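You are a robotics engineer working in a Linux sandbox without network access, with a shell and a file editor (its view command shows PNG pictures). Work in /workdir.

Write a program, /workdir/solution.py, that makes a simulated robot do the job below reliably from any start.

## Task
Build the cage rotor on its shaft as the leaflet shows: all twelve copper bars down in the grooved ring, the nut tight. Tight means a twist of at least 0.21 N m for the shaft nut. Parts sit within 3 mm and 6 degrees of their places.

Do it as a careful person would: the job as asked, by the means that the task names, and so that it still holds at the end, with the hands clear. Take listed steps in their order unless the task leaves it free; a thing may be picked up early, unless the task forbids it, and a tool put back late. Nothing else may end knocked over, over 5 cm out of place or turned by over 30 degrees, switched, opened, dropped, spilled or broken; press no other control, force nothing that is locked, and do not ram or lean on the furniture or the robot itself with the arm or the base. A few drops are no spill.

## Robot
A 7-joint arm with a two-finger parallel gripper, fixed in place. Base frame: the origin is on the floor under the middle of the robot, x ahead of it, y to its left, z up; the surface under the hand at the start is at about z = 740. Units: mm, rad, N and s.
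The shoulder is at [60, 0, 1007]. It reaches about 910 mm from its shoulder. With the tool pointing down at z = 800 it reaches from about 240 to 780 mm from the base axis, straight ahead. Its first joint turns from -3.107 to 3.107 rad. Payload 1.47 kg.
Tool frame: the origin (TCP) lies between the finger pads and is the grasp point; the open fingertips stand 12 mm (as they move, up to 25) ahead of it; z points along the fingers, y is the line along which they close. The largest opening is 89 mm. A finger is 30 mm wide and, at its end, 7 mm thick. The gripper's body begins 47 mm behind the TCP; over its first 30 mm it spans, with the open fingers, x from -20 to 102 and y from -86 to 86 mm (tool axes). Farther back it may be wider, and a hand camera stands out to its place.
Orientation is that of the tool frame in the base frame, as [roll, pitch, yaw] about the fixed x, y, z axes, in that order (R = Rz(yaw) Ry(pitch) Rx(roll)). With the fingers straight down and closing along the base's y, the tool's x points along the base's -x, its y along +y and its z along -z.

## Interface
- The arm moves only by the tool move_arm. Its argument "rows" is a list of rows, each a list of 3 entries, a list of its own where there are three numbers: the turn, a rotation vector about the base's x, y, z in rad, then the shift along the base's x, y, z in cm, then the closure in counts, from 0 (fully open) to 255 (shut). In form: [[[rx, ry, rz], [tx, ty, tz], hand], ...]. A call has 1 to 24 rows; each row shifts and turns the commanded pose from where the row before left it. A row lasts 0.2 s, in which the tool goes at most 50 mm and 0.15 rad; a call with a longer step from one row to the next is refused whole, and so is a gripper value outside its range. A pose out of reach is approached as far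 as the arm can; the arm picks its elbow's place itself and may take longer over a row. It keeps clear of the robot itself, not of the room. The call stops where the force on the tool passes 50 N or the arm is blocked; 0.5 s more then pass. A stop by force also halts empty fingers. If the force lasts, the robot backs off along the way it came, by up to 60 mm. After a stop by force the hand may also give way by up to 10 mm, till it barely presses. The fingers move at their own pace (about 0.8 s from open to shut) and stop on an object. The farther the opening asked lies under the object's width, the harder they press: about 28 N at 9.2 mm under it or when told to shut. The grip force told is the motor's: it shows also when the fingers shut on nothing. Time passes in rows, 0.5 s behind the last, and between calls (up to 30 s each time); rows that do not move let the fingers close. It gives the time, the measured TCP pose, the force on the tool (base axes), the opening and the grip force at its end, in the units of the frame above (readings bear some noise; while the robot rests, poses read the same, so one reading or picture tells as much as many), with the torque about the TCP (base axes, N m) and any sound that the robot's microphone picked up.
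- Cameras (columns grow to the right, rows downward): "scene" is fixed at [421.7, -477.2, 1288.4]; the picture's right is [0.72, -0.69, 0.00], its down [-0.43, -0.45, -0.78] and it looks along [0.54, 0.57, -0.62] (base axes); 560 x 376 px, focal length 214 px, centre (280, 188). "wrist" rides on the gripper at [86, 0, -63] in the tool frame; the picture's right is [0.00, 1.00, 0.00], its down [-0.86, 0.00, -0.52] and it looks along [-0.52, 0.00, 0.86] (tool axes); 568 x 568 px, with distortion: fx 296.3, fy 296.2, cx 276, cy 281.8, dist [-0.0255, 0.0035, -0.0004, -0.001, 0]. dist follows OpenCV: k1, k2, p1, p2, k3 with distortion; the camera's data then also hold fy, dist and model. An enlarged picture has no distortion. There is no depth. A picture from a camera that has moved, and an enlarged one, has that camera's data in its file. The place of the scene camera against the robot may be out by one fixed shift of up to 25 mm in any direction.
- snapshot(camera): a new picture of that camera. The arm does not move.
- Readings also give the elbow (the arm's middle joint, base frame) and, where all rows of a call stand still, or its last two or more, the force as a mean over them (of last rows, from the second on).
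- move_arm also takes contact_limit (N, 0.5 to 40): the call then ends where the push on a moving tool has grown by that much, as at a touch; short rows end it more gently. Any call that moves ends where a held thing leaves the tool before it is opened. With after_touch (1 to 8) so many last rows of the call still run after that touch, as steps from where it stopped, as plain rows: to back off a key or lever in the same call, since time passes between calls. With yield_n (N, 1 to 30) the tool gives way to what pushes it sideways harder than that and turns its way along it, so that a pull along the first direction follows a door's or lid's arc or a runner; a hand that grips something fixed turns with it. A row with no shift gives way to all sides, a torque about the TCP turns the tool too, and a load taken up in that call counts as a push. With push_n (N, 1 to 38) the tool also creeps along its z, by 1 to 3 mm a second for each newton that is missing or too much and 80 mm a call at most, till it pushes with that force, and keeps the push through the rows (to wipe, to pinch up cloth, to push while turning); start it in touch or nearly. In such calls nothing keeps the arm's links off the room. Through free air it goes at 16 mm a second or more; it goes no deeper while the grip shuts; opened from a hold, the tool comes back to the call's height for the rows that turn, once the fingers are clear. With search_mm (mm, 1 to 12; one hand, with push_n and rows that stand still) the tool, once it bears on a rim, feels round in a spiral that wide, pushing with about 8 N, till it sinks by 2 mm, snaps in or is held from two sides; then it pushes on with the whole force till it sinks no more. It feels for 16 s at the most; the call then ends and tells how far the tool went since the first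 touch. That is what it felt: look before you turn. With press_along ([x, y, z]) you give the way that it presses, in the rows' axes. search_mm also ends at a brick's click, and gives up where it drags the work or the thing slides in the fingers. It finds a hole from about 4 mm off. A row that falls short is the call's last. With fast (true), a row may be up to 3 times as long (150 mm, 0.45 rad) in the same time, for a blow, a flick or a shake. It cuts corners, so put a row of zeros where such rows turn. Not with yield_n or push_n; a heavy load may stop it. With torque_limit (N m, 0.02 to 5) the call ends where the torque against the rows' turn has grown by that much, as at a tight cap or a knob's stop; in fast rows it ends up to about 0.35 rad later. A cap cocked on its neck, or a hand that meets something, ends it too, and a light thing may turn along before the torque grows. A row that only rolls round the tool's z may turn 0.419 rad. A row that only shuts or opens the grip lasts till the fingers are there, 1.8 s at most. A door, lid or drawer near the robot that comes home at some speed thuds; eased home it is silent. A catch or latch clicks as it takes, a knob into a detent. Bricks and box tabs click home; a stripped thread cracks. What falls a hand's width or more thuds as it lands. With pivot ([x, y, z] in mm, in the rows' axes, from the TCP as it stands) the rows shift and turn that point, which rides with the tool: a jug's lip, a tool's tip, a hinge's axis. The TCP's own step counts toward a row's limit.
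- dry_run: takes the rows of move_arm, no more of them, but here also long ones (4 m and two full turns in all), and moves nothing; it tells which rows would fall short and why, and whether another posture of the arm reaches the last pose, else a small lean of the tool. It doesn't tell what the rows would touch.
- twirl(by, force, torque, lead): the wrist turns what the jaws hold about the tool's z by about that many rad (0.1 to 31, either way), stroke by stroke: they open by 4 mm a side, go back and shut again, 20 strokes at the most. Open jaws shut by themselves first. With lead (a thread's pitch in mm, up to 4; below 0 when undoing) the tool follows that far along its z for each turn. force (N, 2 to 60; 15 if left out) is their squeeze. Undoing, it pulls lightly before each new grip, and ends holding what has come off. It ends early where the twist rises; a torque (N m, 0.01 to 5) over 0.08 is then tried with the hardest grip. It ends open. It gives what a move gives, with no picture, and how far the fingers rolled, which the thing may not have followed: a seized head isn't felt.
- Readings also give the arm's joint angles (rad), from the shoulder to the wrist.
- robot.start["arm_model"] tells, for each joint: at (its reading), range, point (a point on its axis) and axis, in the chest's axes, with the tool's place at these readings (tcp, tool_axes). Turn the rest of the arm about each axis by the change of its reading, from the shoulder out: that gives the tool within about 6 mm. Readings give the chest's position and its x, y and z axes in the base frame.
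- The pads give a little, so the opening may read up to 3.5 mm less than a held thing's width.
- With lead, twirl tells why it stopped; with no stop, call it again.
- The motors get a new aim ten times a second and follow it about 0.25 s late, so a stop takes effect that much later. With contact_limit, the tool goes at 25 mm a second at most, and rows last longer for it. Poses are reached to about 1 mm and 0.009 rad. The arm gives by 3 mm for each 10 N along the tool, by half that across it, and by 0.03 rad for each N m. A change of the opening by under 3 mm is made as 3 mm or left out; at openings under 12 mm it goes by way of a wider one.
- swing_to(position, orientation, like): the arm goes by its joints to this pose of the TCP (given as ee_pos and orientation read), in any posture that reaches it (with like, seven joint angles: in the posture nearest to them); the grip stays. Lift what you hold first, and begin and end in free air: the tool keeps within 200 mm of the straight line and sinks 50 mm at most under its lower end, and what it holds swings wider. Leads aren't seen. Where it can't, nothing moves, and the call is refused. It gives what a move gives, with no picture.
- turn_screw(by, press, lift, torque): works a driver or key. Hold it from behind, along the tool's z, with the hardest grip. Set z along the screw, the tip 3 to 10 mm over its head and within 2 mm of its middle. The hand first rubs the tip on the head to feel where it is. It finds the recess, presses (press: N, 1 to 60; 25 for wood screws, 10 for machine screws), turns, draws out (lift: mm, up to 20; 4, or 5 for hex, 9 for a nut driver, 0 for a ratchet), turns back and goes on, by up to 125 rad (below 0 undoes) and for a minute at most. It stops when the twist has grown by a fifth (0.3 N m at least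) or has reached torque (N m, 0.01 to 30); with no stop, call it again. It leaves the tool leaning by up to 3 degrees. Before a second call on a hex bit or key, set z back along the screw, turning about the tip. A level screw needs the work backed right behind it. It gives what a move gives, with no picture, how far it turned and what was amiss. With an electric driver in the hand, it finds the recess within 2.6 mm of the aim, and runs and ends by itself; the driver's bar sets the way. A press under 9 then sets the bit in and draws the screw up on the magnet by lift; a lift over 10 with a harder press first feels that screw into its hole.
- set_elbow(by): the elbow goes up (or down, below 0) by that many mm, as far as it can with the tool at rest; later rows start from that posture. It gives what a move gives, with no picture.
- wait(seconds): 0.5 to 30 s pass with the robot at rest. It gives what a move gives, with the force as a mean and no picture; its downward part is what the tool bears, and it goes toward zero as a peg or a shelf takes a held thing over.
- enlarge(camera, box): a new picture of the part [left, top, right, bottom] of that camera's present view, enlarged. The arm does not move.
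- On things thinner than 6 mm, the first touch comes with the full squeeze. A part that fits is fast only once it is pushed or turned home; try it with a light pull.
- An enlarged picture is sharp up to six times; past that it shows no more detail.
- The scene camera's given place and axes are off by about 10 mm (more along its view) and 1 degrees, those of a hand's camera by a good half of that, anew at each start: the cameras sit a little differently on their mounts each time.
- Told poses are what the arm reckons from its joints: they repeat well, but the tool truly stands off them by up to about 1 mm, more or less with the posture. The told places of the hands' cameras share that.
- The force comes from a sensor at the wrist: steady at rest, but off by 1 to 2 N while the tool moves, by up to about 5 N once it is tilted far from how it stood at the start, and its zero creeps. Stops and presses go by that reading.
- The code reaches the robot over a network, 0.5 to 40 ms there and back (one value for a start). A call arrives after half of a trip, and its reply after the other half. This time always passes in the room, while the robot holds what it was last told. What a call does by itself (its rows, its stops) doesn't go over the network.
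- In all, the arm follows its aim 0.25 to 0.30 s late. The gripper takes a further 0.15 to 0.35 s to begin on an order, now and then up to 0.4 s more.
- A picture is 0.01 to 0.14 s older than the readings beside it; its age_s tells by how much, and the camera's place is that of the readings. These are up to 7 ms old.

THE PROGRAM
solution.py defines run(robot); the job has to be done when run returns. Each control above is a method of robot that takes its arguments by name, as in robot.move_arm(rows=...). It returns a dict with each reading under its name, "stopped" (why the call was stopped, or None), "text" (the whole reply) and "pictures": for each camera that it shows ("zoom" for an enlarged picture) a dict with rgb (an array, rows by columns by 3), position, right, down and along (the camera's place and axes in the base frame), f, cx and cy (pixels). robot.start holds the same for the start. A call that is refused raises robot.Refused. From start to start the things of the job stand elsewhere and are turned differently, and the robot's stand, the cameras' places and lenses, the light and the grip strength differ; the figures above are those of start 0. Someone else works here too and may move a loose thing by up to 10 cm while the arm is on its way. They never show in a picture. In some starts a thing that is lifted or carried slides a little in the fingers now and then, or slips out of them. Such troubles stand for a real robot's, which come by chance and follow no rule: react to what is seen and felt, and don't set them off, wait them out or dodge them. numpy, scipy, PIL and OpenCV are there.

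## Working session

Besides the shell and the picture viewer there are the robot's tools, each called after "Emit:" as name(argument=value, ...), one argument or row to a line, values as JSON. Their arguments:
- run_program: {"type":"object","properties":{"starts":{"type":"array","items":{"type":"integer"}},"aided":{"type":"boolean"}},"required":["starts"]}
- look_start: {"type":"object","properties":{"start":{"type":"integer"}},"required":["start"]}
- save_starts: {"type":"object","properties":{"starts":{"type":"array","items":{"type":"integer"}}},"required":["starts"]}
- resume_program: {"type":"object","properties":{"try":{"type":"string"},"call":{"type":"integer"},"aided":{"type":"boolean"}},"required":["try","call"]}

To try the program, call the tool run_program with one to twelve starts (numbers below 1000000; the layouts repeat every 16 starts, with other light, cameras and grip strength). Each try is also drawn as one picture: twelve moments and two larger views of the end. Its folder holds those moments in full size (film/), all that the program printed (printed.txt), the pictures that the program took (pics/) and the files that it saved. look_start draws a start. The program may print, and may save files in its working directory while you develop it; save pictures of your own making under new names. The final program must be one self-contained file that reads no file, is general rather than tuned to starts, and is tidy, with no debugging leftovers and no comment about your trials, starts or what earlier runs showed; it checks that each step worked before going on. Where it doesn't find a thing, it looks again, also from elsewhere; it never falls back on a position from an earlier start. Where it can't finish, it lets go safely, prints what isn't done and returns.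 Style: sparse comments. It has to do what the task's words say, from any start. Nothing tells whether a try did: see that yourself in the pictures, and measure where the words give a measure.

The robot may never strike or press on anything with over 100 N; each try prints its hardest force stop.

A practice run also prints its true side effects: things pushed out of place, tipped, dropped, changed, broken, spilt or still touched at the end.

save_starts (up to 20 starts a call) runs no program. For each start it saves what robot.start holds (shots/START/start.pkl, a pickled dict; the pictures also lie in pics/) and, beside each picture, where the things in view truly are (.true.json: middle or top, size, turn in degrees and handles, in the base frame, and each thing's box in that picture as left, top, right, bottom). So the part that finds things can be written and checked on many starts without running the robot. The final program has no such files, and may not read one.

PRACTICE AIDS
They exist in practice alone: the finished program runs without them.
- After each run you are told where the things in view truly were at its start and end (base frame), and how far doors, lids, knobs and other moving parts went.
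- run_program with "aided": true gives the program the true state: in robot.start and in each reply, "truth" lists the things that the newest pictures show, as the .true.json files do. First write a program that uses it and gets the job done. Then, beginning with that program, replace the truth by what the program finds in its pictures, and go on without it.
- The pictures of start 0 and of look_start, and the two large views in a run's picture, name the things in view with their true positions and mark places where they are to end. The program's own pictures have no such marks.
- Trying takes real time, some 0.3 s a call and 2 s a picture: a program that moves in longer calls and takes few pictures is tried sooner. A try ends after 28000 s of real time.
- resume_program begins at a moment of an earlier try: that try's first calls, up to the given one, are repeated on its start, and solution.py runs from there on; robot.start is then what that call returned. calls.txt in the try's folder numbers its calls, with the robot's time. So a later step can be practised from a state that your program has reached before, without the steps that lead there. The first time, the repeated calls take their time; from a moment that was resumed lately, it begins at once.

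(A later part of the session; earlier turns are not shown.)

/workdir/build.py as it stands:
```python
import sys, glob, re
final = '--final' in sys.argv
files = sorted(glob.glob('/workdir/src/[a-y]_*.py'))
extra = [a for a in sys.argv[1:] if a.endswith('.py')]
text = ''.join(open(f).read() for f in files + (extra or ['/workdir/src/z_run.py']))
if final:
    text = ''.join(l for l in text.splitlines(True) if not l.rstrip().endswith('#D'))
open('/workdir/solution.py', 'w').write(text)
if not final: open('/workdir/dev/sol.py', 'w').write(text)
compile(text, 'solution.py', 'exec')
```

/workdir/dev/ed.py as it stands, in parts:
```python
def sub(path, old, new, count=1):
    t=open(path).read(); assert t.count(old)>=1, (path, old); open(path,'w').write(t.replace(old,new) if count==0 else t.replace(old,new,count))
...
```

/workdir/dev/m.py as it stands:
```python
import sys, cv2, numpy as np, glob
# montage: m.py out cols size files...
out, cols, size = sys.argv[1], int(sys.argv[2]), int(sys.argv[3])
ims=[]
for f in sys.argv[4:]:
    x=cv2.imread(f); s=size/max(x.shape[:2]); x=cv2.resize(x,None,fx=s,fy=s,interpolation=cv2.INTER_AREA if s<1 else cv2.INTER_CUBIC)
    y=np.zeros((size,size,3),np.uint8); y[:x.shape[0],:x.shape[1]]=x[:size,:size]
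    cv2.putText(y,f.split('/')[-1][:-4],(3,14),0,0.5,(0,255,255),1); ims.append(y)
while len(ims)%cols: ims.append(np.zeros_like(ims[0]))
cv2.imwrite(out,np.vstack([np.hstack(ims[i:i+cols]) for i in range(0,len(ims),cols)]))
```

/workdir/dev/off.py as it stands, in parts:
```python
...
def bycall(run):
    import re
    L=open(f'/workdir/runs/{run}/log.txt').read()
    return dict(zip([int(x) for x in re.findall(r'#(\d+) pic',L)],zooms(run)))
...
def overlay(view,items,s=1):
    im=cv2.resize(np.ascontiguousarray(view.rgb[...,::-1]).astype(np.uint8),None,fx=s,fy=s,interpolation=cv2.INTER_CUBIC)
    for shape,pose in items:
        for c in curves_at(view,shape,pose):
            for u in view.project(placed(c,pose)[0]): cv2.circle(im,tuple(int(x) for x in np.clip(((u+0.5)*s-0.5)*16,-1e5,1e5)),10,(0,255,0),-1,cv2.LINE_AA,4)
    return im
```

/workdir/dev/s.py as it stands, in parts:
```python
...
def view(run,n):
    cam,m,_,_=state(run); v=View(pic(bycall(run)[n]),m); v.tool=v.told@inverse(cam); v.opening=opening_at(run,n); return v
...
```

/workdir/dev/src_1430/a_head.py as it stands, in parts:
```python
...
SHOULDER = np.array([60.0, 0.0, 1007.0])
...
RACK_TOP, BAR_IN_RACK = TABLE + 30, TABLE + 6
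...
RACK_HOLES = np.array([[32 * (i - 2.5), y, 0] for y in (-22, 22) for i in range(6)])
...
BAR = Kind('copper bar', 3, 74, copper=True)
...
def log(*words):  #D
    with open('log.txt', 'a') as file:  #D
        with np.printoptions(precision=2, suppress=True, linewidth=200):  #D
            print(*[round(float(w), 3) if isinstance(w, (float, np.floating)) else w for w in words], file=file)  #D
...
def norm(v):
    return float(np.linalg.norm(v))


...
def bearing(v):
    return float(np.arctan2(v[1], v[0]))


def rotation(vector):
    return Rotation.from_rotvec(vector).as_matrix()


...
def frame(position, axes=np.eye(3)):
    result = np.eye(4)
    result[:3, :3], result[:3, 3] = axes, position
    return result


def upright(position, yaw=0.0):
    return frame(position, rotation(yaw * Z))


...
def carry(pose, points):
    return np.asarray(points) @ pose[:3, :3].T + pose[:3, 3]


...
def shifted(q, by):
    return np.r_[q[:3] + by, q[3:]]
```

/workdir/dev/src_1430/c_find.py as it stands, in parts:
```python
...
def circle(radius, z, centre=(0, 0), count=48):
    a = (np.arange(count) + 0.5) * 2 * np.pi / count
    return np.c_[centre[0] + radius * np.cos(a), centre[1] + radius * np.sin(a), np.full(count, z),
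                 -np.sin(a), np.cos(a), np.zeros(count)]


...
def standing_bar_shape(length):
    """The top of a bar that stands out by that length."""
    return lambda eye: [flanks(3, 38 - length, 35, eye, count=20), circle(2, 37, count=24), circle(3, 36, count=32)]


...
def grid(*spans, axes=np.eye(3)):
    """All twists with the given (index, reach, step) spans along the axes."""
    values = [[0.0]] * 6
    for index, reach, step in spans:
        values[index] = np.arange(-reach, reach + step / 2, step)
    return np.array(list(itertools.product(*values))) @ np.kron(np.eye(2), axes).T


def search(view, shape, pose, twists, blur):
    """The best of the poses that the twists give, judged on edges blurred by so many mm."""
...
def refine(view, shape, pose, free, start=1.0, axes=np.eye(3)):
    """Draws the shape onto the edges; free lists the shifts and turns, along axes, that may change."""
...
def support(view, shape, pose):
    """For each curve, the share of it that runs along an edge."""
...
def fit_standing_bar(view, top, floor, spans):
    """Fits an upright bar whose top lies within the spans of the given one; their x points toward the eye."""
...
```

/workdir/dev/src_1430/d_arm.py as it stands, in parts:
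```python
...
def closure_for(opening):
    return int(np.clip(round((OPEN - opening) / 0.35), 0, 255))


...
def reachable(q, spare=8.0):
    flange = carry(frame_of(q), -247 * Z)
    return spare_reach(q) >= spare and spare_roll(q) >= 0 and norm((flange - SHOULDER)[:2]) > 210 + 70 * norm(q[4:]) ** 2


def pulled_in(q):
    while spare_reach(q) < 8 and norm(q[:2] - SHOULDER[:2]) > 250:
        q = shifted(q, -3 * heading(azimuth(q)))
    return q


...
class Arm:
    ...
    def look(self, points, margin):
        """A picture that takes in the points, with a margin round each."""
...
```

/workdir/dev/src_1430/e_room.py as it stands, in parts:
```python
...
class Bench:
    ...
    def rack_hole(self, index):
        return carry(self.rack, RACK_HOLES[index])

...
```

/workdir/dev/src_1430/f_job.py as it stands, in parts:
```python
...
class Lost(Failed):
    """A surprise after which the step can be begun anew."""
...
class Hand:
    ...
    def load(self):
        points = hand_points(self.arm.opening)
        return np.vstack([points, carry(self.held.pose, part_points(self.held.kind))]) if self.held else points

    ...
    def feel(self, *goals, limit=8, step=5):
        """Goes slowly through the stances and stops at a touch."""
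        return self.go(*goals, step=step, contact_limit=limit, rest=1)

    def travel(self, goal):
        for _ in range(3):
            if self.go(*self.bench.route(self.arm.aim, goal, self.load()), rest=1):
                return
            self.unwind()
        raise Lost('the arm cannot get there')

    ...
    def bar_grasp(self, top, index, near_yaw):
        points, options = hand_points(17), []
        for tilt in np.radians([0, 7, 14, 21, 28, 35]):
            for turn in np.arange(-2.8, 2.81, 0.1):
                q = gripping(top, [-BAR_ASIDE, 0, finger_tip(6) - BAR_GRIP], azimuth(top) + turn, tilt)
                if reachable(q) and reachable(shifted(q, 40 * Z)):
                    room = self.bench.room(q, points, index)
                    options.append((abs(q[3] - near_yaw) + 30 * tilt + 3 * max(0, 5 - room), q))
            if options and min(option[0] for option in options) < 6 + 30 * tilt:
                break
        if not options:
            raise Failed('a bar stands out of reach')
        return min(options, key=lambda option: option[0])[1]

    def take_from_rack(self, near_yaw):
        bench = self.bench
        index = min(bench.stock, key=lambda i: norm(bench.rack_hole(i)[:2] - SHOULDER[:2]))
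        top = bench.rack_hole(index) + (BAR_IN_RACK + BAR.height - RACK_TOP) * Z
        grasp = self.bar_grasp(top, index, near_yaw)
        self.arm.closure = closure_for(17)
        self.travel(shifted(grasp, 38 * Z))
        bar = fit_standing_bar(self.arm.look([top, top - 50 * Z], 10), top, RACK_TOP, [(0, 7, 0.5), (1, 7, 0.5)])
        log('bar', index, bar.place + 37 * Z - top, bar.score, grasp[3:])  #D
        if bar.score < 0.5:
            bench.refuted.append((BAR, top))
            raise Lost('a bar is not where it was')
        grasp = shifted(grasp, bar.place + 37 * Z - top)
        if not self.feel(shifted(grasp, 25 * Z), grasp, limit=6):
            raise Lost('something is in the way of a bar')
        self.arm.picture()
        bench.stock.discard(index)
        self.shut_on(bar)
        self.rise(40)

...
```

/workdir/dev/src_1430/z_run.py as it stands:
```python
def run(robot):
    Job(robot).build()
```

```bash
cd /workdir && sed -n 384,432p runs/017_start33/log.txt | cut -c1-220; grep -n -B1 "^bar .* 0.362" runs/016_*/log.txt | cut -c1-200; cat dev/off.py
```

```text
=== STEP 12 after call 246
  #247 t374 mv [ 604.55 -335.1   857.68   -0.25    0.      0.  ] err [ 0.35  0.2  -0.48] J [-0.4  0.7 -0.2  1.4  0.1  1.1 -0.4] F [0.  0.1 0.3] op 15.9 0.0
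  #248 pic drift [-0.27 -0.49 -0.2  -0.22 -0.07  0.15]
bar 3 [7.36 4.31 0.  ] 0.655 [-0.25 -0.   -0.  ]
  #249 t376 mv [ 611.91 -330.79  819.68   -0.25    0.      0.  ] err [ 1.49 -0.41 17.12] J [-0.4  0.7 -0.2  1.4  0.2  1.  -0.4] F [0.2 0.2 1.3] op 15.9 0.1 stopped in row 9: the force on the tool changed by as much as wa
LOST something is in the way of a bar
  #250 t377 mv [ 611.91 -330.79  925.99   -0.25    0.      0.  ] err [0.49 0.39 0.11] J [-0.4  0.7 -0.2  1.3  0.1  1.2 -0.4] F [-0.1  0.1  0.3] op 15.9 0.1
  #251 t380 mv [ 355.48 -238.94 1100.     -0.68   -0.39   -0.48] err [ 0.32  1.04 -0.3 ] J [-0.3 -0.8 -0.3  2.6 -0.4  0.8  0.3] F [-0.9  0.1  1. ] op 88.8 0.1
  #252 pic drift [ 0.    0.1  -0.25 -0.17 -0.15  0.18]
  #253 pic drift [-0.03  0.02 -0.09  0.01  0.02  0.02]
  #254 pic drift [-0.02  0.    0.    0.01  0.01  0.01]
  #255 t383 mv [ 435.73  -56.79 1100.     -0.15   -0.09   -0.61] err [0.67 0.29 0.3 ] J [ 0.  -0.8 -0.1  2.6 -0.2  0.8  0.1] F [-0.8  0.3  0.8] op 88.8 0.1
  #256 pic drift [ 0.26 -0.56  0.7   0.19  0.27 -0.17]
  #257 pic drift [ 0.02 -0.08 -0.01 -0.02  0.01 -0.02]
  #258 pic drift [-0.09  0.01 -0.   -0.01  0.   -0.01]
  #259 t385 mv [ 412.89  140.95 1100.      0.38    0.23   -0.58] err [0.71 1.35 0.  ] J [ 0.4 -0.8 -0.   2.6 -0.   0.8  0. ] F [-0.3 -0.1  0.2] op 88.8 0.1
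  #260 pic drift [ 0.7   0.56  0.14 -0.08 -0.03 -0.  ]
  #261 pic drift [-0.01 -0.08 -0.   -0.02  0.01  0.  ]
  #262 pic drift [ 0.1  -0.09 -0.   -0.01  0.   -0.  ]
rack [ 570.9  -335.05  770.  ] {0, 1, 2, 3, 4, 5} loose [('drill', [507.5, 106.1], 1.0), ('shaft', [695.9, -238.8], 1.0), ('space', [673.3, -485.6], 0.98)]
  #263 t401 mv [ 604.84 -335.35  857.68   -0.25    0.      0.  ] err [-0.54  0.05 -0.68] J [-0.1  0.8 -0.6  1.4  0.5  1.1 -0.6] F [-0.1  0.3 -0.2] op 17.8 0.1
  #264 pic drift [-0.54 -0.5  -0.1   0.35 -0.09 -0.21]
bar 3 [0.13 3.13 0.  ] 0.814 [-0.25 -0.   -0.  ]
  #265 t404 mv [ 604.97 -332.23  819.68   -0.25    0.      0.  ] err [-0.07  0.93 -0.38] J [-0.1  0.8 -0.6  1.4  0.5  1.1 -0.6] F [-0.1 -0.1 -0.1] op 17.8 0.0
  #266 pic drift [-0.66  0.09 -0.31 -0.51  0.08 -0.26]
  #267 t405 mv [ 604.31 -332.14  819.37   -0.26    0.     -0.  ] err [ 0.29  0.34 -0.17] J [-0.1  0.8 -0.6  1.4  0.5  1.1 -0.6] F [-0.6 -1.3 -0.2] op 5.9 27.0
  #268 t406 mv [ 604.31 -332.14  859.37   -0.26    0.     -0.  ] err [1.09 0.64 0.13] J [-0.1  0.8 -0.6  1.4  0.5  1.1 -0.6] F [ 0.1 -0.2 -0.1] op 5.9 26.8
hole 815.521 6 -0.013
  #269 t410 mv [ 652.67 -131.62  982.37   -0.01   -0.     -0.  ] err [ 0.43  1.12 -0.77] J [ 0.2  0.5 -0.6  1.4  0.3  1.3 -0.4] F [-0.3  0.4 -0.3] op 5.9 26.8
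  #270 pic drift [ 0.12  0.23 -0.44  0.24 -0.13  0.19]
in hand copper bar 0.988 [-6.35 -0.57 36.22] [ 0.07 -0.57 -0.14] [-0.02  0.17 -0.  ] 
  #271 t411 mv [ 652.71 -132.18  981.93   -0.01    0.      0.  ] err [ 0.99  0.48 -0.03] J [ 0.2  0.5 -0.6  1.4  0.3  1.3 -0.4] F [ 0.   0.  -0.3] op 5.9 27.0
  #272 t414 mv [ 652.71 -132.18  927.21   -0.01    0.      0.  ] err [ 0.89  0.88 -0.11] J [ 0.3  0.6 -0.6  1.5  0.4  1.2 -0.4] F [ 0.  -0.1  0. ] op 5.9 27.0
  #273 pic drift [ 0.4   0.13  0.12  0.3  -0.14 -0.11]
in hand copper bar 0.981 [-6.15 -0.49 36.59] [0.2  0.08 0.37] [-0.05  0.51 -0.  ] 
   feed from 853.74 to 815.33 fix [-0.27 -0.02 -0.06 -0.15  0.07  0.5 ] aside [0. 0. 0. 0. 0. 0.]
  #274 t418 mv [ 652.83 -132.07  888.86   -0.01    0.      0.01] err [ 0.47  0.57 -0.06] J [ 0.2  0.6 -0.6  1.5  0.4  1.1 -0.4] F [-0.1  0.  -0.3] op 5.9 27.3
  #275 t419 mv [ 652.83 -132.07  888.86   -0.01    0.      0.01] err [ 0.47  0.57 -0.06] J [ 0.2  0.6 -0.6  1.5  0.4  1.1 -0.4] F [-0.3  0.  -0.2] op 15.9 0.1
  #276 t420 mv [ 652.83 -132.07  931.13   -0.01    0.      0.01] err [0.07 0.07 0.87] J [ 0.2  0.6 -0.6  1.4  0.3  1.2 -0.4] F [-0.2 -0.2 -0.3] op 15.9 0.2
  #277 t421 mv [ 653.34 -131.68  930.68   -0.01    0.      0.  ] err [ 0.16  0.28 -0.08] J [ 0.2  0.6 -0.6  1.5  0.3  1.2 -0.4] F [ 0.1 -0.1 -0.1] op 15.9 0.0
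  #278 pic drift [-0.3  -0.69  0.23 -0.64  0.6   0.38]
bar in hole 6 0.972 0.392
=== STEP 13 after call 278
  #279 t424 mv [ 586.82 -357.12  857.68    0.49    0.      0.  ] err [ 0.48  1.02 -0.28] J [-0.2  0.7 -0.5  1.4  0.4  1.1 -1.3] F [ 0.   0.1 -0.2] op 15.9 0.1
  #280 pic drift [ 0.48  0.19  0.01  0.3  -0.31  0.12]
bar 2 [3.28 4.24 0.  ] 0.656 [ 0.49  0.   -0.  ]
  #281 t427 mv [ 590.1  -352.87  819.68    0.49    0.      0.  ] err [ 0.3   0.77 -0.38] J [-0.2  0.8 -0.5  1.4  0.4  1.  -1.3] F [0.1 0.1 0.2] op 15.9 0.0
  #282 pic drift [ 0.18 -0.1  -0.17  0.19  0.13 -0.54]
  #283 t428 mv [ 590.28 -352.97  819.51    0.5     0.     -0.01] err [ 0.12  0.87 -0.01] J [-0.2  0.8 -0.5  1.4  0.4  1.  -1.3] F [ 0.  -0.1 -0.1] op 5.9 26.3
runs/016_start17/log.txt-288-  #182 pic drift [-0.65  0.29 -0.2  -0.63 -0.16 -0.66]
runs/016_start17/log.txt:289:bar in hole 1 0.915 0.362
--
runs/016_start27/log.txt-466-  #303 pic drift [-0.05 -2.05 -0.75 -0.17  0.14 -0.41]
runs/016_start27/log.txt:467:bar 0 [6.79 5.17 0.  ] 0.362 [-0.08 -0.02 -0.24]
import json, glob, time, sys, numpy as np, cv2
import sol
from sol import *
np.set_printoptions(precision=2,suppress=True,linewidth=200)
sol.log=lambda *w: print(*[round(float(x),3) if isinstance(x,(float,np.floating)) else x for x in w])
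def pic(f):
    c=json.load(open(f[:-4]+'.json')); c['rgb']=cv2.imread(f)[...,::-1]; return c
def zooms(run): return sorted(glob.glob(f'/workdir/runs/{run}/pics/*zoom.png'),key=lambda f:int(f.split('/')[-1].split('_')[0]))
def bycall(run):
    import re
    L=open(f'/workdir/runs/{run}/log.txt').read()
    return dict(zip([int(x) for x in re.findall(r'#(\d+) pic',L)],zooms(run)))
def mount_of(run):
    import re
    l=[l for l in open(f'/workdir/runs/{run}/log.txt') if l.startswith('mount')][-1]
    v=[np.array(x.split(),float) for x in re.findall(r'\[([^\]]*)\]',l)[:3]]
    return np.r_[v[0],v[1]/100],v[2]
def overlay(view,items,s=1):
    im=cv2.resize(np.ascontiguousarray(view.rgb[...,::-1]).astype(np.uint8),None,fx=s,fy=s,interpolation=cv2.INTER_CUBIC)
    for shape,pose in items:
        for c in curves_at(view,shape,pose):
            for u in view.project(placed(c,pose)[0]): cv2.circle(im,tuple(int(x) for x in np.clip(((u+0.5)*s-0.5)*16,-1e5,1e5)),10,(0,255,0),-1,cv2.LINE_AA,4)
    return im
```

```bash
cd /workdir/dev && cat > q1.py <<'EOF'
from s import *
fs=[bycall('017_start33')[n] for n in (248,264,280)]+[bycall('016_start27')[303]]
import subprocess
subprocess.run(['python3','m.py','/tmp/q1.png','4','480',*fs])
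EOF
python3 q1.py; sed -n 460,490p ../runs/016_start27/log.txt | cut -c1-200
```

```text
  #299 t445 mv [ 510.68 -154.97  933.82    2.1     0.21    0.12] err [-0.48 -0.43  0.38] J [-0.7  0.2  0.4  1.9  0.1  1.3 -2.5] F [ 0.2 -0.1 -0.4] op 15.8 0.0
  #300 t446 mv [ 510.02 -154.82  930.68    2.1     0.      0.  ] err [-0.22  0.62 -0.38] J [-0.7  0.1  0.4  2.1 -0.   1.  -2.4] F [ 0.3 -0.1 -0.3] op 15.8 0.0
  #301 pic drift [ 0.19  0.61 -0.02  0.18 -0.59 -0.2 ]
bar in hole 10 0.972 0.441
=== STEP 17 after call 301
  #302 t451 mv [ 652.98 -471.39  859.39   -0.08   -0.02   -0.24] err [-0.58 -0.91 -0.99] J [-0.7  1.1  0.   0.7  0.1  1.1 -0.7] F [ 0.1  0.  -0.2] op 15.8 0.0
  #303 pic drift [-0.05 -2.05 -0.75 -0.17  0.14 -0.41]
bar 0 [6.79 5.17 0.  ] 0.362 [-0.08 -0.02 -0.24]
LOST a bar is not where it was
  #304 t452 mv [ 643.55 -465.96  928.94   -0.08   -0.02   -0.25] err [0.05 0.56 0.66] J [-0.7  1.   0.   0.7  0.1  1.2 -0.7] F [ 0.2  0.1 -0.5] op 15.8 0.1
  #305 t456 mv [ 355.48 -238.94 1100.     -0.68   -0.39   -0.48] err [-0.08  0.44  0.2 ] J [-0.4 -0.8 -0.2  2.6 -0.3  0.8  0.2] F [-0.1  0.2  0.1] op 88.8 0.1
  #306 pic drift [ 0.17 -0.74  0.28 -0.2  -0.33 -0.32]
  #307 pic drift [ 0.04  0.03 -0.18  0.    0.03  0.06]
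  #308 pic drift [-0.03 -0.08  0.01  0.    0.02  0.03]
  #309 t458 mv [ 435.73  -56.79 1100.     -0.15   -0.09   -0.61] err [-0.63  1.49  0.5 ] J [-0.  -0.8 -0.1  2.6 -0.1  0.8  0.1] F [ 0.  -0.1 -0.2] op 88.8 0.1
  #310 pic drift [ 0.1   0.69  0.68  0.48  0.06 -0.16]
  #311 pic drift [ 0.03  0.14  0.09 -0.03  0.02 -0.03]
  #312 pic drift [-0.    0.1  -0.1   0.01  0.01 -0.  ]
  #313 t460 mv [ 412.89  140.95 1100.      0.38    0.23   -0.58] err [-0.59  0.35 -0.6 ] J [ 0.3 -0.8  0.   2.6  0.   0.8 -0. ] F [ 0.  -0.3 -0.3] op 88.8 0.1
  #314 pic drift [ 0.02 -0.15 -0.52 -0.09 -0.28  0.05]
  #315 pic drift [ 0.02 -0.07  0.09  0.    0.03 -0.01]
  #316 pic drift [-0.    0.02 -0.   -0.01  0.01  0.  ]
rack [ 578.59 -412.19  770.  ] {0} loose [('drill', [709.7, 111.7], 1.0), ('shaft', [429.8, -439.7], 1.0), ('space', [626.9, -583.7], 1.0)]
  #317 t473 mv [ 650.29 -463.02  859.39    0.13    0.03   -0.24] err [-0.69  1.32  0.61] J [-0.5  1.2 -0.7  0.7  0.8  1.3 -1.1] F [ 0.2  0.1 -0.1] op 17.5 0.1
  #318 pic drift [-0.38  0.28  0.53 -0.03  0.1   0.17]
bar 0 [-1.13 -0.85  0.  ] 0.951 [ 0.13  0.03 -0.24]
  #319 t476 mv [ 649.16 -463.87  821.39    0.13    0.03   -0.24] err [-1.46  0.77  0.01] J [-0.5  1.2 -0.6  0.8  0.8  1.2 -1.1] F [ 0.1 -0.1  0. ] op 17.5 0.1
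  #320 pic drift [-0.89  0.03 -0.13 -0.01  0.12  0.23]
  #321 t477 mv [ 648.27 -463.84  821.25    0.13    0.03   -0.24] err [-0.57  0.44  0.35] J [-0.5  1.2 -0.6  0.8  0.8  1.2 -1.1] F [ 0.3 -0.5  0.2] op 5.9 26.9
  #322 t478 mv [ 648.27 -463.84  861.25    0.13    0.03   -0.24] err [-0.07  0.34  0.55] J [-0.5  1.2 -0.6  0.7  0.8  1.3 -1.1] F [ 0.2 -0.1 -0.4] op 5.9 27.2
hole 816.483 11 2.33
```

View /tmp/q1.png

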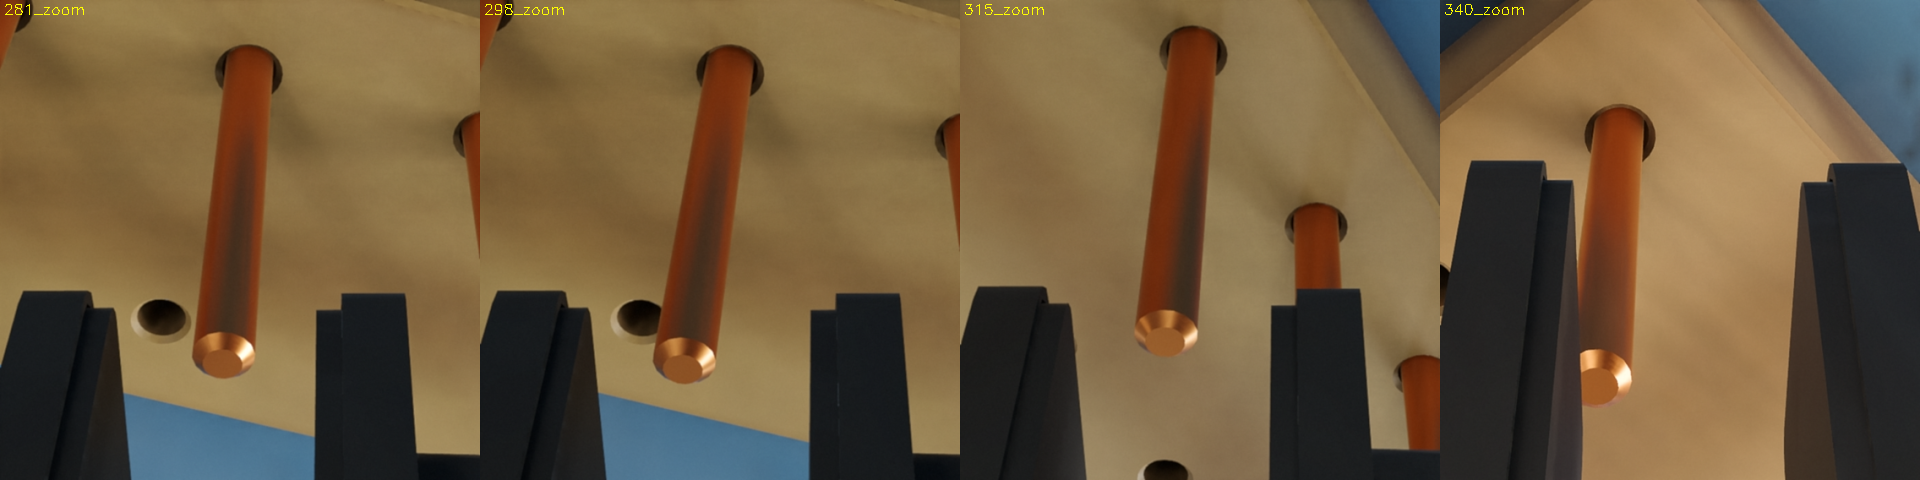

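```bash
cd /workdir/dev && cat > q1.py <<'EOF'
from s import *
ims=[]
for run,n,idx in (('017_start33',248,3),('017_start33',264,3),('017_start33',280,2),('016_start27',303,0)):
    fs=sorted(glob.glob(f'/workdir/runs/{run}/state_*.pkl'),key=lambda f:int(f[:-4].split('_')[-1]))
    f=[f for f in fs if int(f[:-4].split('_')[-1])<n][-1]
    rack=pickle.load(open(f,'rb'))['bench'][2]['rack']
    top=carry(rack,RACK_HOLES[idx])+50*Z
    v=view(run,n)
    b=fit_standing_bar(v,top,RACK_TOP,[(0,7,.5),(1,7,.5)])
    print(n,b.place+37*Z-top,b.score,support(v,standing_bar_shape(50),b.pose), 'eye',v.eye-top)
    # lean allowed
    axes=rotation(bearing(v.eye-top)*Z)
    p=search(v,lambda e:standing_bar_shape(10)(e)[1:],upright(top-37*Z),grid((0,7,.5),(1,7,.5),axes=axes),0.3)
    p=refine(v,lambda e:standing_bar_shape(10)(e)[1:],p,[0,1],0.4,axes)
    print('  top only',p[:3,3]+37*Z-top,support(v,standing_bar_shape(10),p))
    im=overlay(v,[(standing_bar_shape(50),b.pose),(lambda e:[circle(4,0)],upright(top-50*Z))])
    ims.append(cv2.resize(im,(480,480)))
cv2.imwrite('/tmp/q1.png',np.hstack(ims))
EOF
python3 q1.py
```

```text
248 [7.36 4.31 0.  ] 0.6548611111111111 [0.47 0.96 0.53] eye [ 91.95 -34.07  97.7 ]
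  top only [7.36 4.31 0.  ] [0.5  0.96 0.53]
264 [0.42 2.87 0.  ] 0.8138888888888888 [0.53 0.92 1.  ] eye [ 91.92 -33.86  98.11]
  top only [7.63 4.99 0.  ] [0.47 0.96 0.31]
280 [3.28 4.24 0.  ] 0.65625 [1.   0.5  0.47] eye [90.72 38.93 97.81]
  top only [3.44 4.18 0.  ] [1.   0.67 0.47]
303 [8.04 5.03 0.  ] 0.33125 [0.53 0.25 0.22] eye [ 72.98  -6.13 113.71]
  top only [-3.71  6.47  0.  ] [0.62 0.67 0.69]
```

View /tmp/q1.png

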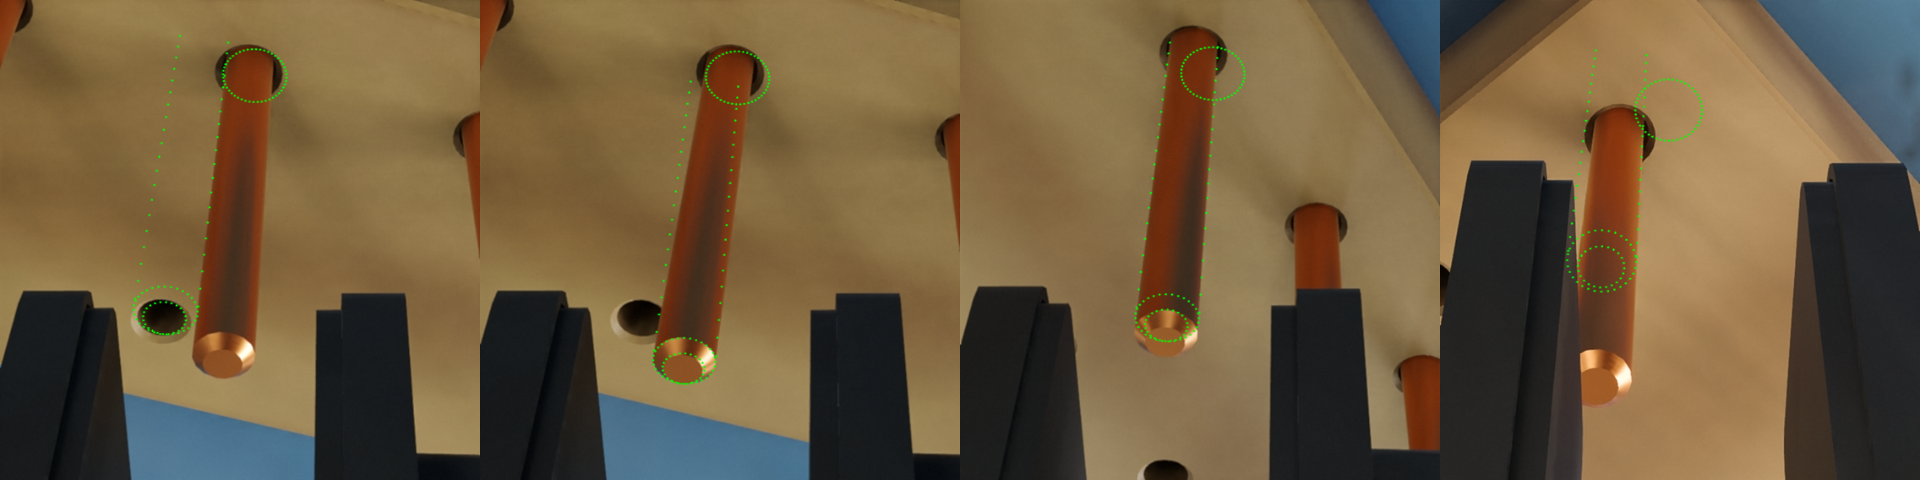

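```bash
cd /workdir && grep "^rack\|^bar [0-9]" runs/016_start27/log.txt | cut -c1-100; ls runs/016_start27 | head -40; python3 - <<'EOF'
import pickle,glob,numpy as np
for run in ('016_start27','017_start33'):
  last=None
  for f in sorted(glob.glob(f'/workdir/runs/{run}/state_*.pkl'),key=lambda f:int(f[:-4].split('_')[-1])):
    r=pickle.load(open(f,'rb'))['bench'][2]['rack']
    if r is not None and (last is None or not np.allclose(r,last)): print(run,f[-8:],r[:3,3].round(1),np.degrees(np.arctan2(r[1,0],r[0,0])).round(2)); last=r
EOF
```

```text
rack [ 581.84 -418.42  770.  ] {0, 1, 2, 3, 4, 5, 6, 7, 8, 9, 10, 11} loose [('drill', [709.1, 111.4
bar 11 [ 0.56 -0.12  0.  ] 1.0 [-3.07 -0.    0.  ]
bar 5 [0.63 0.18 0.  ] 0.986 [-2.6 -0.   0. ]
bar 10 [-0.15  0.92  0.  ] 0.934 [-2.19 -0.    0.  ]
bar 4 [-0.71  1.38  0.  ] 0.957 [-1.32 -0.   -0.  ]
bar 9 [-1.1   1.07  0.  ] 0.931 [-1. -0. -0.]
bar 3 [-1.3   1.67  0.  ] 0.965 [-0.64 -0.   -0.  ]
bar 8 [-1.59  1.1   0.  ] 0.948 [ 0.29  0.   -0.  ]
bar 2 [-1.82  1.52  0.  ] 0.927 [ 0.55  0.   -0.  ]
bar 7 [-1.45  1.52  0.  ] 0.976 [ 1.08  0.   -0.  ]
bar 1 [-2.92  3.75  0.  ] 0.953 [ 0.34  0.04 -0.12]
bar 6 [-2.86  5.12  0.  ] 0.962 [ 0.17  0.04 -0.24]
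bar 0 [6.79 5.17 0.  ] 0.362 [-0.08 -0.02 -0.24]
rack [ 578.59 -412.19  770.  ] {0} loose [('drill', [709.7, 111.7], 1.0), ('shaft', [429.8, -439.7],
bar 0 [-1.13 -0.85  0.  ] 0.951 [ 0.13  0.03 -0.24]
calls.txt
film
film.png
log.txt
pics
printed.txt
solution.py
state_0.pkl
state_102.pkl
state_118.pkl
state_134.pkl
state_153.pkl
state_169.pkl
state_185.pkl
state_201.pkl
state_217.pkl
state_233.pkl
state_249.pkl
state_25.pkl
state_269.pkl
state_285.pkl
state_301.pkl
state_333.pkl
state_349.pkl
state_380.pkl
state_396.pkl
state_47.pkl
state_65.pkl
state_83.pkl
016_start27 e_25.pkl [ 581.8 -418.4  770. ] 125.42
016_start27 _333.pkl [ 578.6 -412.2  770. ] 126.08
017_start33 e_25.pkl [ 570.7 -335.6  770. ] 56.92
017_start33 e_70.pkl [ 570.6 -334.7  770. ] 56.88
017_start33 _278.pkl [ 570.9 -335.   770. ] 57.05
```

```bash
cd /workdir && cat dev/ed.py && cat > /tmp/e.py <<'EOF'
import sys; sys.path.insert(0,'/workdir/dev')
from ed import *
sub(F,'''    def take_from_rack(self, near_yaw):
        bench = self.bench
        index = min(bench.stock, key=lambda i: norm(bench.rack_hole(i)[:2] - SHOULDER[:2]))
        top = bench.rack_hole(index) + (BAR_IN_RACK + BAR.height - RACK_TOP) * Z
        grasp = self.bar_grasp(top, index, near_yaw)
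        self.arm.closure = closure_for(17)
        self.travel(shifted(grasp, 38 * Z))
        bar = fit_standing_bar(self.arm.look([top, top - 50 * Z], 10), top, RACK_TOP, [(0, 7, 0.5), (1, 7, 0.5)])
        log('bar', index, bar.place + 37 * Z - top, bar.score, grasp[3:])  #D
        if bar.score < 0.5:
            bench.refuted.append((BAR, top))
            raise Lost('a bar is not where it was')
        grasp = shifted(grasp, bar.place + 37 * Z - top)
        if not self.feel(shifted(grasp, 25 * Z), grasp, limit=6):
''','''    def look_at_bar(self, top, grasp):
        """The bar that should have its top there; an unclear one is also looked at from higher up."""
        bars = []
        for height in (38, 68, 98):
            self.travel(pulled_in(shifted(grasp, height * Z)))
            view = self.arm.look([top, top - 50 * Z], 10)
            bars.append(fit_standing_bar(view, top, RACK_TOP, [(0, 7, 0.5), (1, 7, 0.5)]))
            log('bar', height, bars[-1].place + 37 * Z - top, bars[-1].score, grasp[3:])  #D
            if bars[-1].score > 0.78:
                break
        bar = max(bars, key=lambda bar: bar.score)
        if bar.score < 0.5:
            self.bench.refuted.append((BAR, top))
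            raise Lost('a bar is not where it was')
        return bar

    def take_from_rack(self, near_yaw):
        bench = self.bench
        index = min(bench.stock, key=lambda i: norm(bench.rack_hole(i)[:2] - SHOULDER[:2]))
        top = bench.rack_hole(index) + (BAR_IN_RACK + BAR.height - RACK_TOP) * Z
        grasp = self.bar_grasp(top, index, near_yaw)
        self.arm.closure = closure_for(17)
        bar = self.look_at_bar(top, grasp)
        error = bar.place + 37 * Z - top
        grasp, bench.rack = shifted(grasp, error), frame(error / 2) @ bench.rack
        if not self.feel(shifted(grasp, 28 * Z), grasp, limit=6):
''')
sub(F,'''                if reachable(q) and reachable(shifted(q, 40 * Z)):
''','''                if reachable(q) and reachable(shifted(q, 40 * Z), 13):
''')
EOF
python3 /tmp/e.py; cat dev/t8.py
```

```text
def sub(path, old, new, count=1):
    t=open(path).read(); assert t.count(old)>=1, (path, old); open(path,'w').write(t.replace(old,new) if count==0 else t.replace(old,new,count))
def cut(path, start, end, new):
    t=open(path).read(); a=t.index(start); b=t.index(end,a); open(path,'w').write(t[:a]+new+t[b:])
C,A,R,F,G=('/workdir/src/'+n+'.py' for n in ('c_find','d_arm','e_room','f_job','g_build'))
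H,V='/workdir/src/a_head.py','/workdir/src/b_view.py'
def truth(job, word):
    t = job.arm.robot.snapshot(camera='scene').get('truth') if False else None

def drop(job, place, height, tilt=None, yaw=None):
    """Dev: lets the held thing fall with its middle over the place."""
    q = job.arm.aim
    for t in ([norm(q[4:])] if tilt is None else [tilt, tilt * 0.7, 0]) + [0.3, 0.6]:
        g = gripping(np.r_[place[:2], height], job.held.place, azimuth(place) + (yaw or 0), t)
        while job.bench.room(g, job.load()) < 6 or carry(frame_of(g), job.load())[:, 2].min() < TABLE + 8: g = shifted(g, 4 * Z)
        if reachable(g): break
    else:
        return False
    job.travel(g)
    kind, job.held = job.held.kind, None
    job.arm.grip(min(88, 2 * kind.radius + 25))
    job.recover(f'DROPPED {kind.name} at {place.round()} from {g.round(2)}')
    return True

def nasty(job, rng, kind):
    b = job.bench
    what = rng.choice(['plate', 'rack', 'rackside', 'ring', 'side'] if kind.radius < 20 else ['plate', 'plate', 'rack', 'rackside', 'ring'])
    log('NASTY', kind.name, what)
    if what == 'plate':
        a = rng.uniform(0, 2 * np.pi); d = heading(a); d = d / max(abs(d[0]) / 55, abs(d[1]) / 65)
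        return carry(b.fixture, d * (1 + rng.uniform(0, 0.3) * kind.radius / 29)), 790, None
    if what == 'rack':
        return carry(b.rack, [rng.uniform(-90, 90), rng.uniform(-25, 25), 0]), 835, None
    if what == 'rackside':
        return carry(b.rack, [rng.uniform(-90, 90), rng.choice([-1, 1]) * rng.uniform(36, 55), 0]), 835, None
    if what == 'ring':
        big = [t for t in b.loose if t.kind.radius > 20 and norm(t.place[:2]) < 720] or b.loose
        return big[rng.integers(len(big))].place + rng.uniform(15, 45) * heading(rng.uniform(0, 6.3)), 790, None
    return job.free_spots(30)[0], 800, 1.0

def rings(job, rng):
    job.begin()
    for kind in [PACK, COLLAR, DRILLED, PACK, NUT, GROOVED, PACK, COLLAR, PACK]:
        count = 4 if kind is PACK else 1
        checkpoint(job)
        try:
            for stage in range(2):
                for _ in range(5):
                    try:
                        if stage and kind is PACK:
                            job.find(kind, count)
                            log('PACKS', job.bench.count(kind))
                            if not any(t.fallen for t in job.bench.lying(kind)): break
                        job.take(kind, count)
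                        if stage == 0: drop(job, *nasty(job, rng, kind)) or job.set_down()
                        else: job.set_down()
                        break
                    except Lost as trouble:
                        job.recover(trouble)
                else:
                    raise Failed('too many')
            log('RECOVERED', kind.name)
            print('recovered', kind.name)
        except Failed as trouble:
            log('FAILED', kind.name, trouble); print('failed', kind.name, trouble)
            job.put_away()

def run(robot):
    rng = np.random.default_rng(int(abs(robot.start['ee_pos'][1]) * 10))
    job = Job(robot)
    rings(job, rng)
exec_marker = 0
def nut_test(job):
    seat = STACK_TOP + COLLAR.height
    job.reach_nut(seat)
    log('M0', job.arm.reply['moment'])
    job.arm.grip(0)
    for sign, n in ((-1, 14), (1, 30)):
        for i in range(n):
            job.arm.move(job.arm.aim + [0, 0, 0, sign * 0.012, 0, 0], turn=0.02)
            log('MOM', sign, i, job.arm.reply['moment'], job.arm.reply['orientation'])
    job.arm.grip(40); job.rise_to(SHAFT_TOP + 18)

def bars(job, rng):
    steps = list(job.steps())
    plain_take, plain_grasp, plain_shut = job.take_from_rack, job.bar_grasp, job.shut_on
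    mode = [None]
    def take_from_rack(near_yaw):
        plain_take(near_yaw)
        m, mode[0] = mode[0], None
        if m == 'drop':
            b = job.bench
            what = rng.choice(['rack', 'rackside', 'plate', 'free'])
            place = {'rack': carry(b.rack, [rng.uniform(-90, 90), rng.uniform(-25, 25), 0]),
                     'rackside': carry(b.rack, [rng.uniform(-90, 90), rng.choice([-1, 1]) * rng.uniform(45, 90), 0]),
                     'plate': b.shaft + rng.uniform(60, 110) * heading(rng.uniform(0, 6.3)), 'free': job.free_spots(30)[0]}[what]
            log('NASTY', what)
            if drop(job, place, 880, rng.uniform(0.05, 0.2), rng.uniform(-2, 2)): raise Lost('dev drop')
    def shut_on(thing):
        if thing.kind is BAR and not thing.fallen and mode[0] == 'swing':
            mode[0] = None
            q = job.arm.aim; believed = inverse(frame_of(q)) @ thing.pose
            tilt, up = rng.uniform(-0.22, 0.22), rng.uniform(0, 14)
            log('NASTY swing', np.degrees(tilt), up)
            pivot = carry(frame_of(q), [-7, 0, 14]); R = rotation(tilt * frame_of(q)[:3, 1])
            g = stance_of(frame(pivot + up * Z + R @ (q[:3] - pivot), R @ frame_of(q)[:3, :3]), q[3])
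            if reachable(g) and job.bench.room(g, hand_points(17)) > 1:
                job.feel(g)
            log('   true', (inverse(frame_of(job.arm.aim)) @ thing.pose)[:3, 3])
            plain_shut(thing)
            believed[1, 3] = 0; job.held.pose = believed
        else:
            plain_shut(thing)
    object.__setattr__(job, 'take_from_rack', take_from_rack); job.shut_on = shut_on
    for i, (name, step) in enumerate(steps):
        saved = {k: job.__dict__.pop(k) for k in ('take_from_rack', 'shut_on')}; checkpoint(job); job.__dict__.update(saved)
        if name.startswith('bar'): mode[0] = ['swing', 'drop', 'swing', 'drop', None, 'drop'][i % 6]
        try:
            step()
        except Failed as trouble:
            log('FAILED', name, trouble); print('failed', name, trouble); job.put_away()
            return
        job.done += 1
    print('built')
    nut_test(job)

def run(robot):
    rng = np.random.default_rng(int(abs(robot.start['ee_pos'][1]) * 10))
    job = Job(robot)
    (bars if rng.integers(2) else rings)(job, rng)
```

```bash
cd /workdir && cat > /tmp/e.py <<'EOF'
import sys; sys.path.insert(0,'/workdir/dev')
from ed import *
sub(F,'reachable(shifted(q, 40 * Z), 13)','reachable(shifted(q, 40 * Z))')
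EOF
python3 /tmp/e.py; sed -i 's/^    nut_test(job)$//' dev/t8.py; python3 build.py && python3 build.py dev/t8.py
```

```text
(no output)
```

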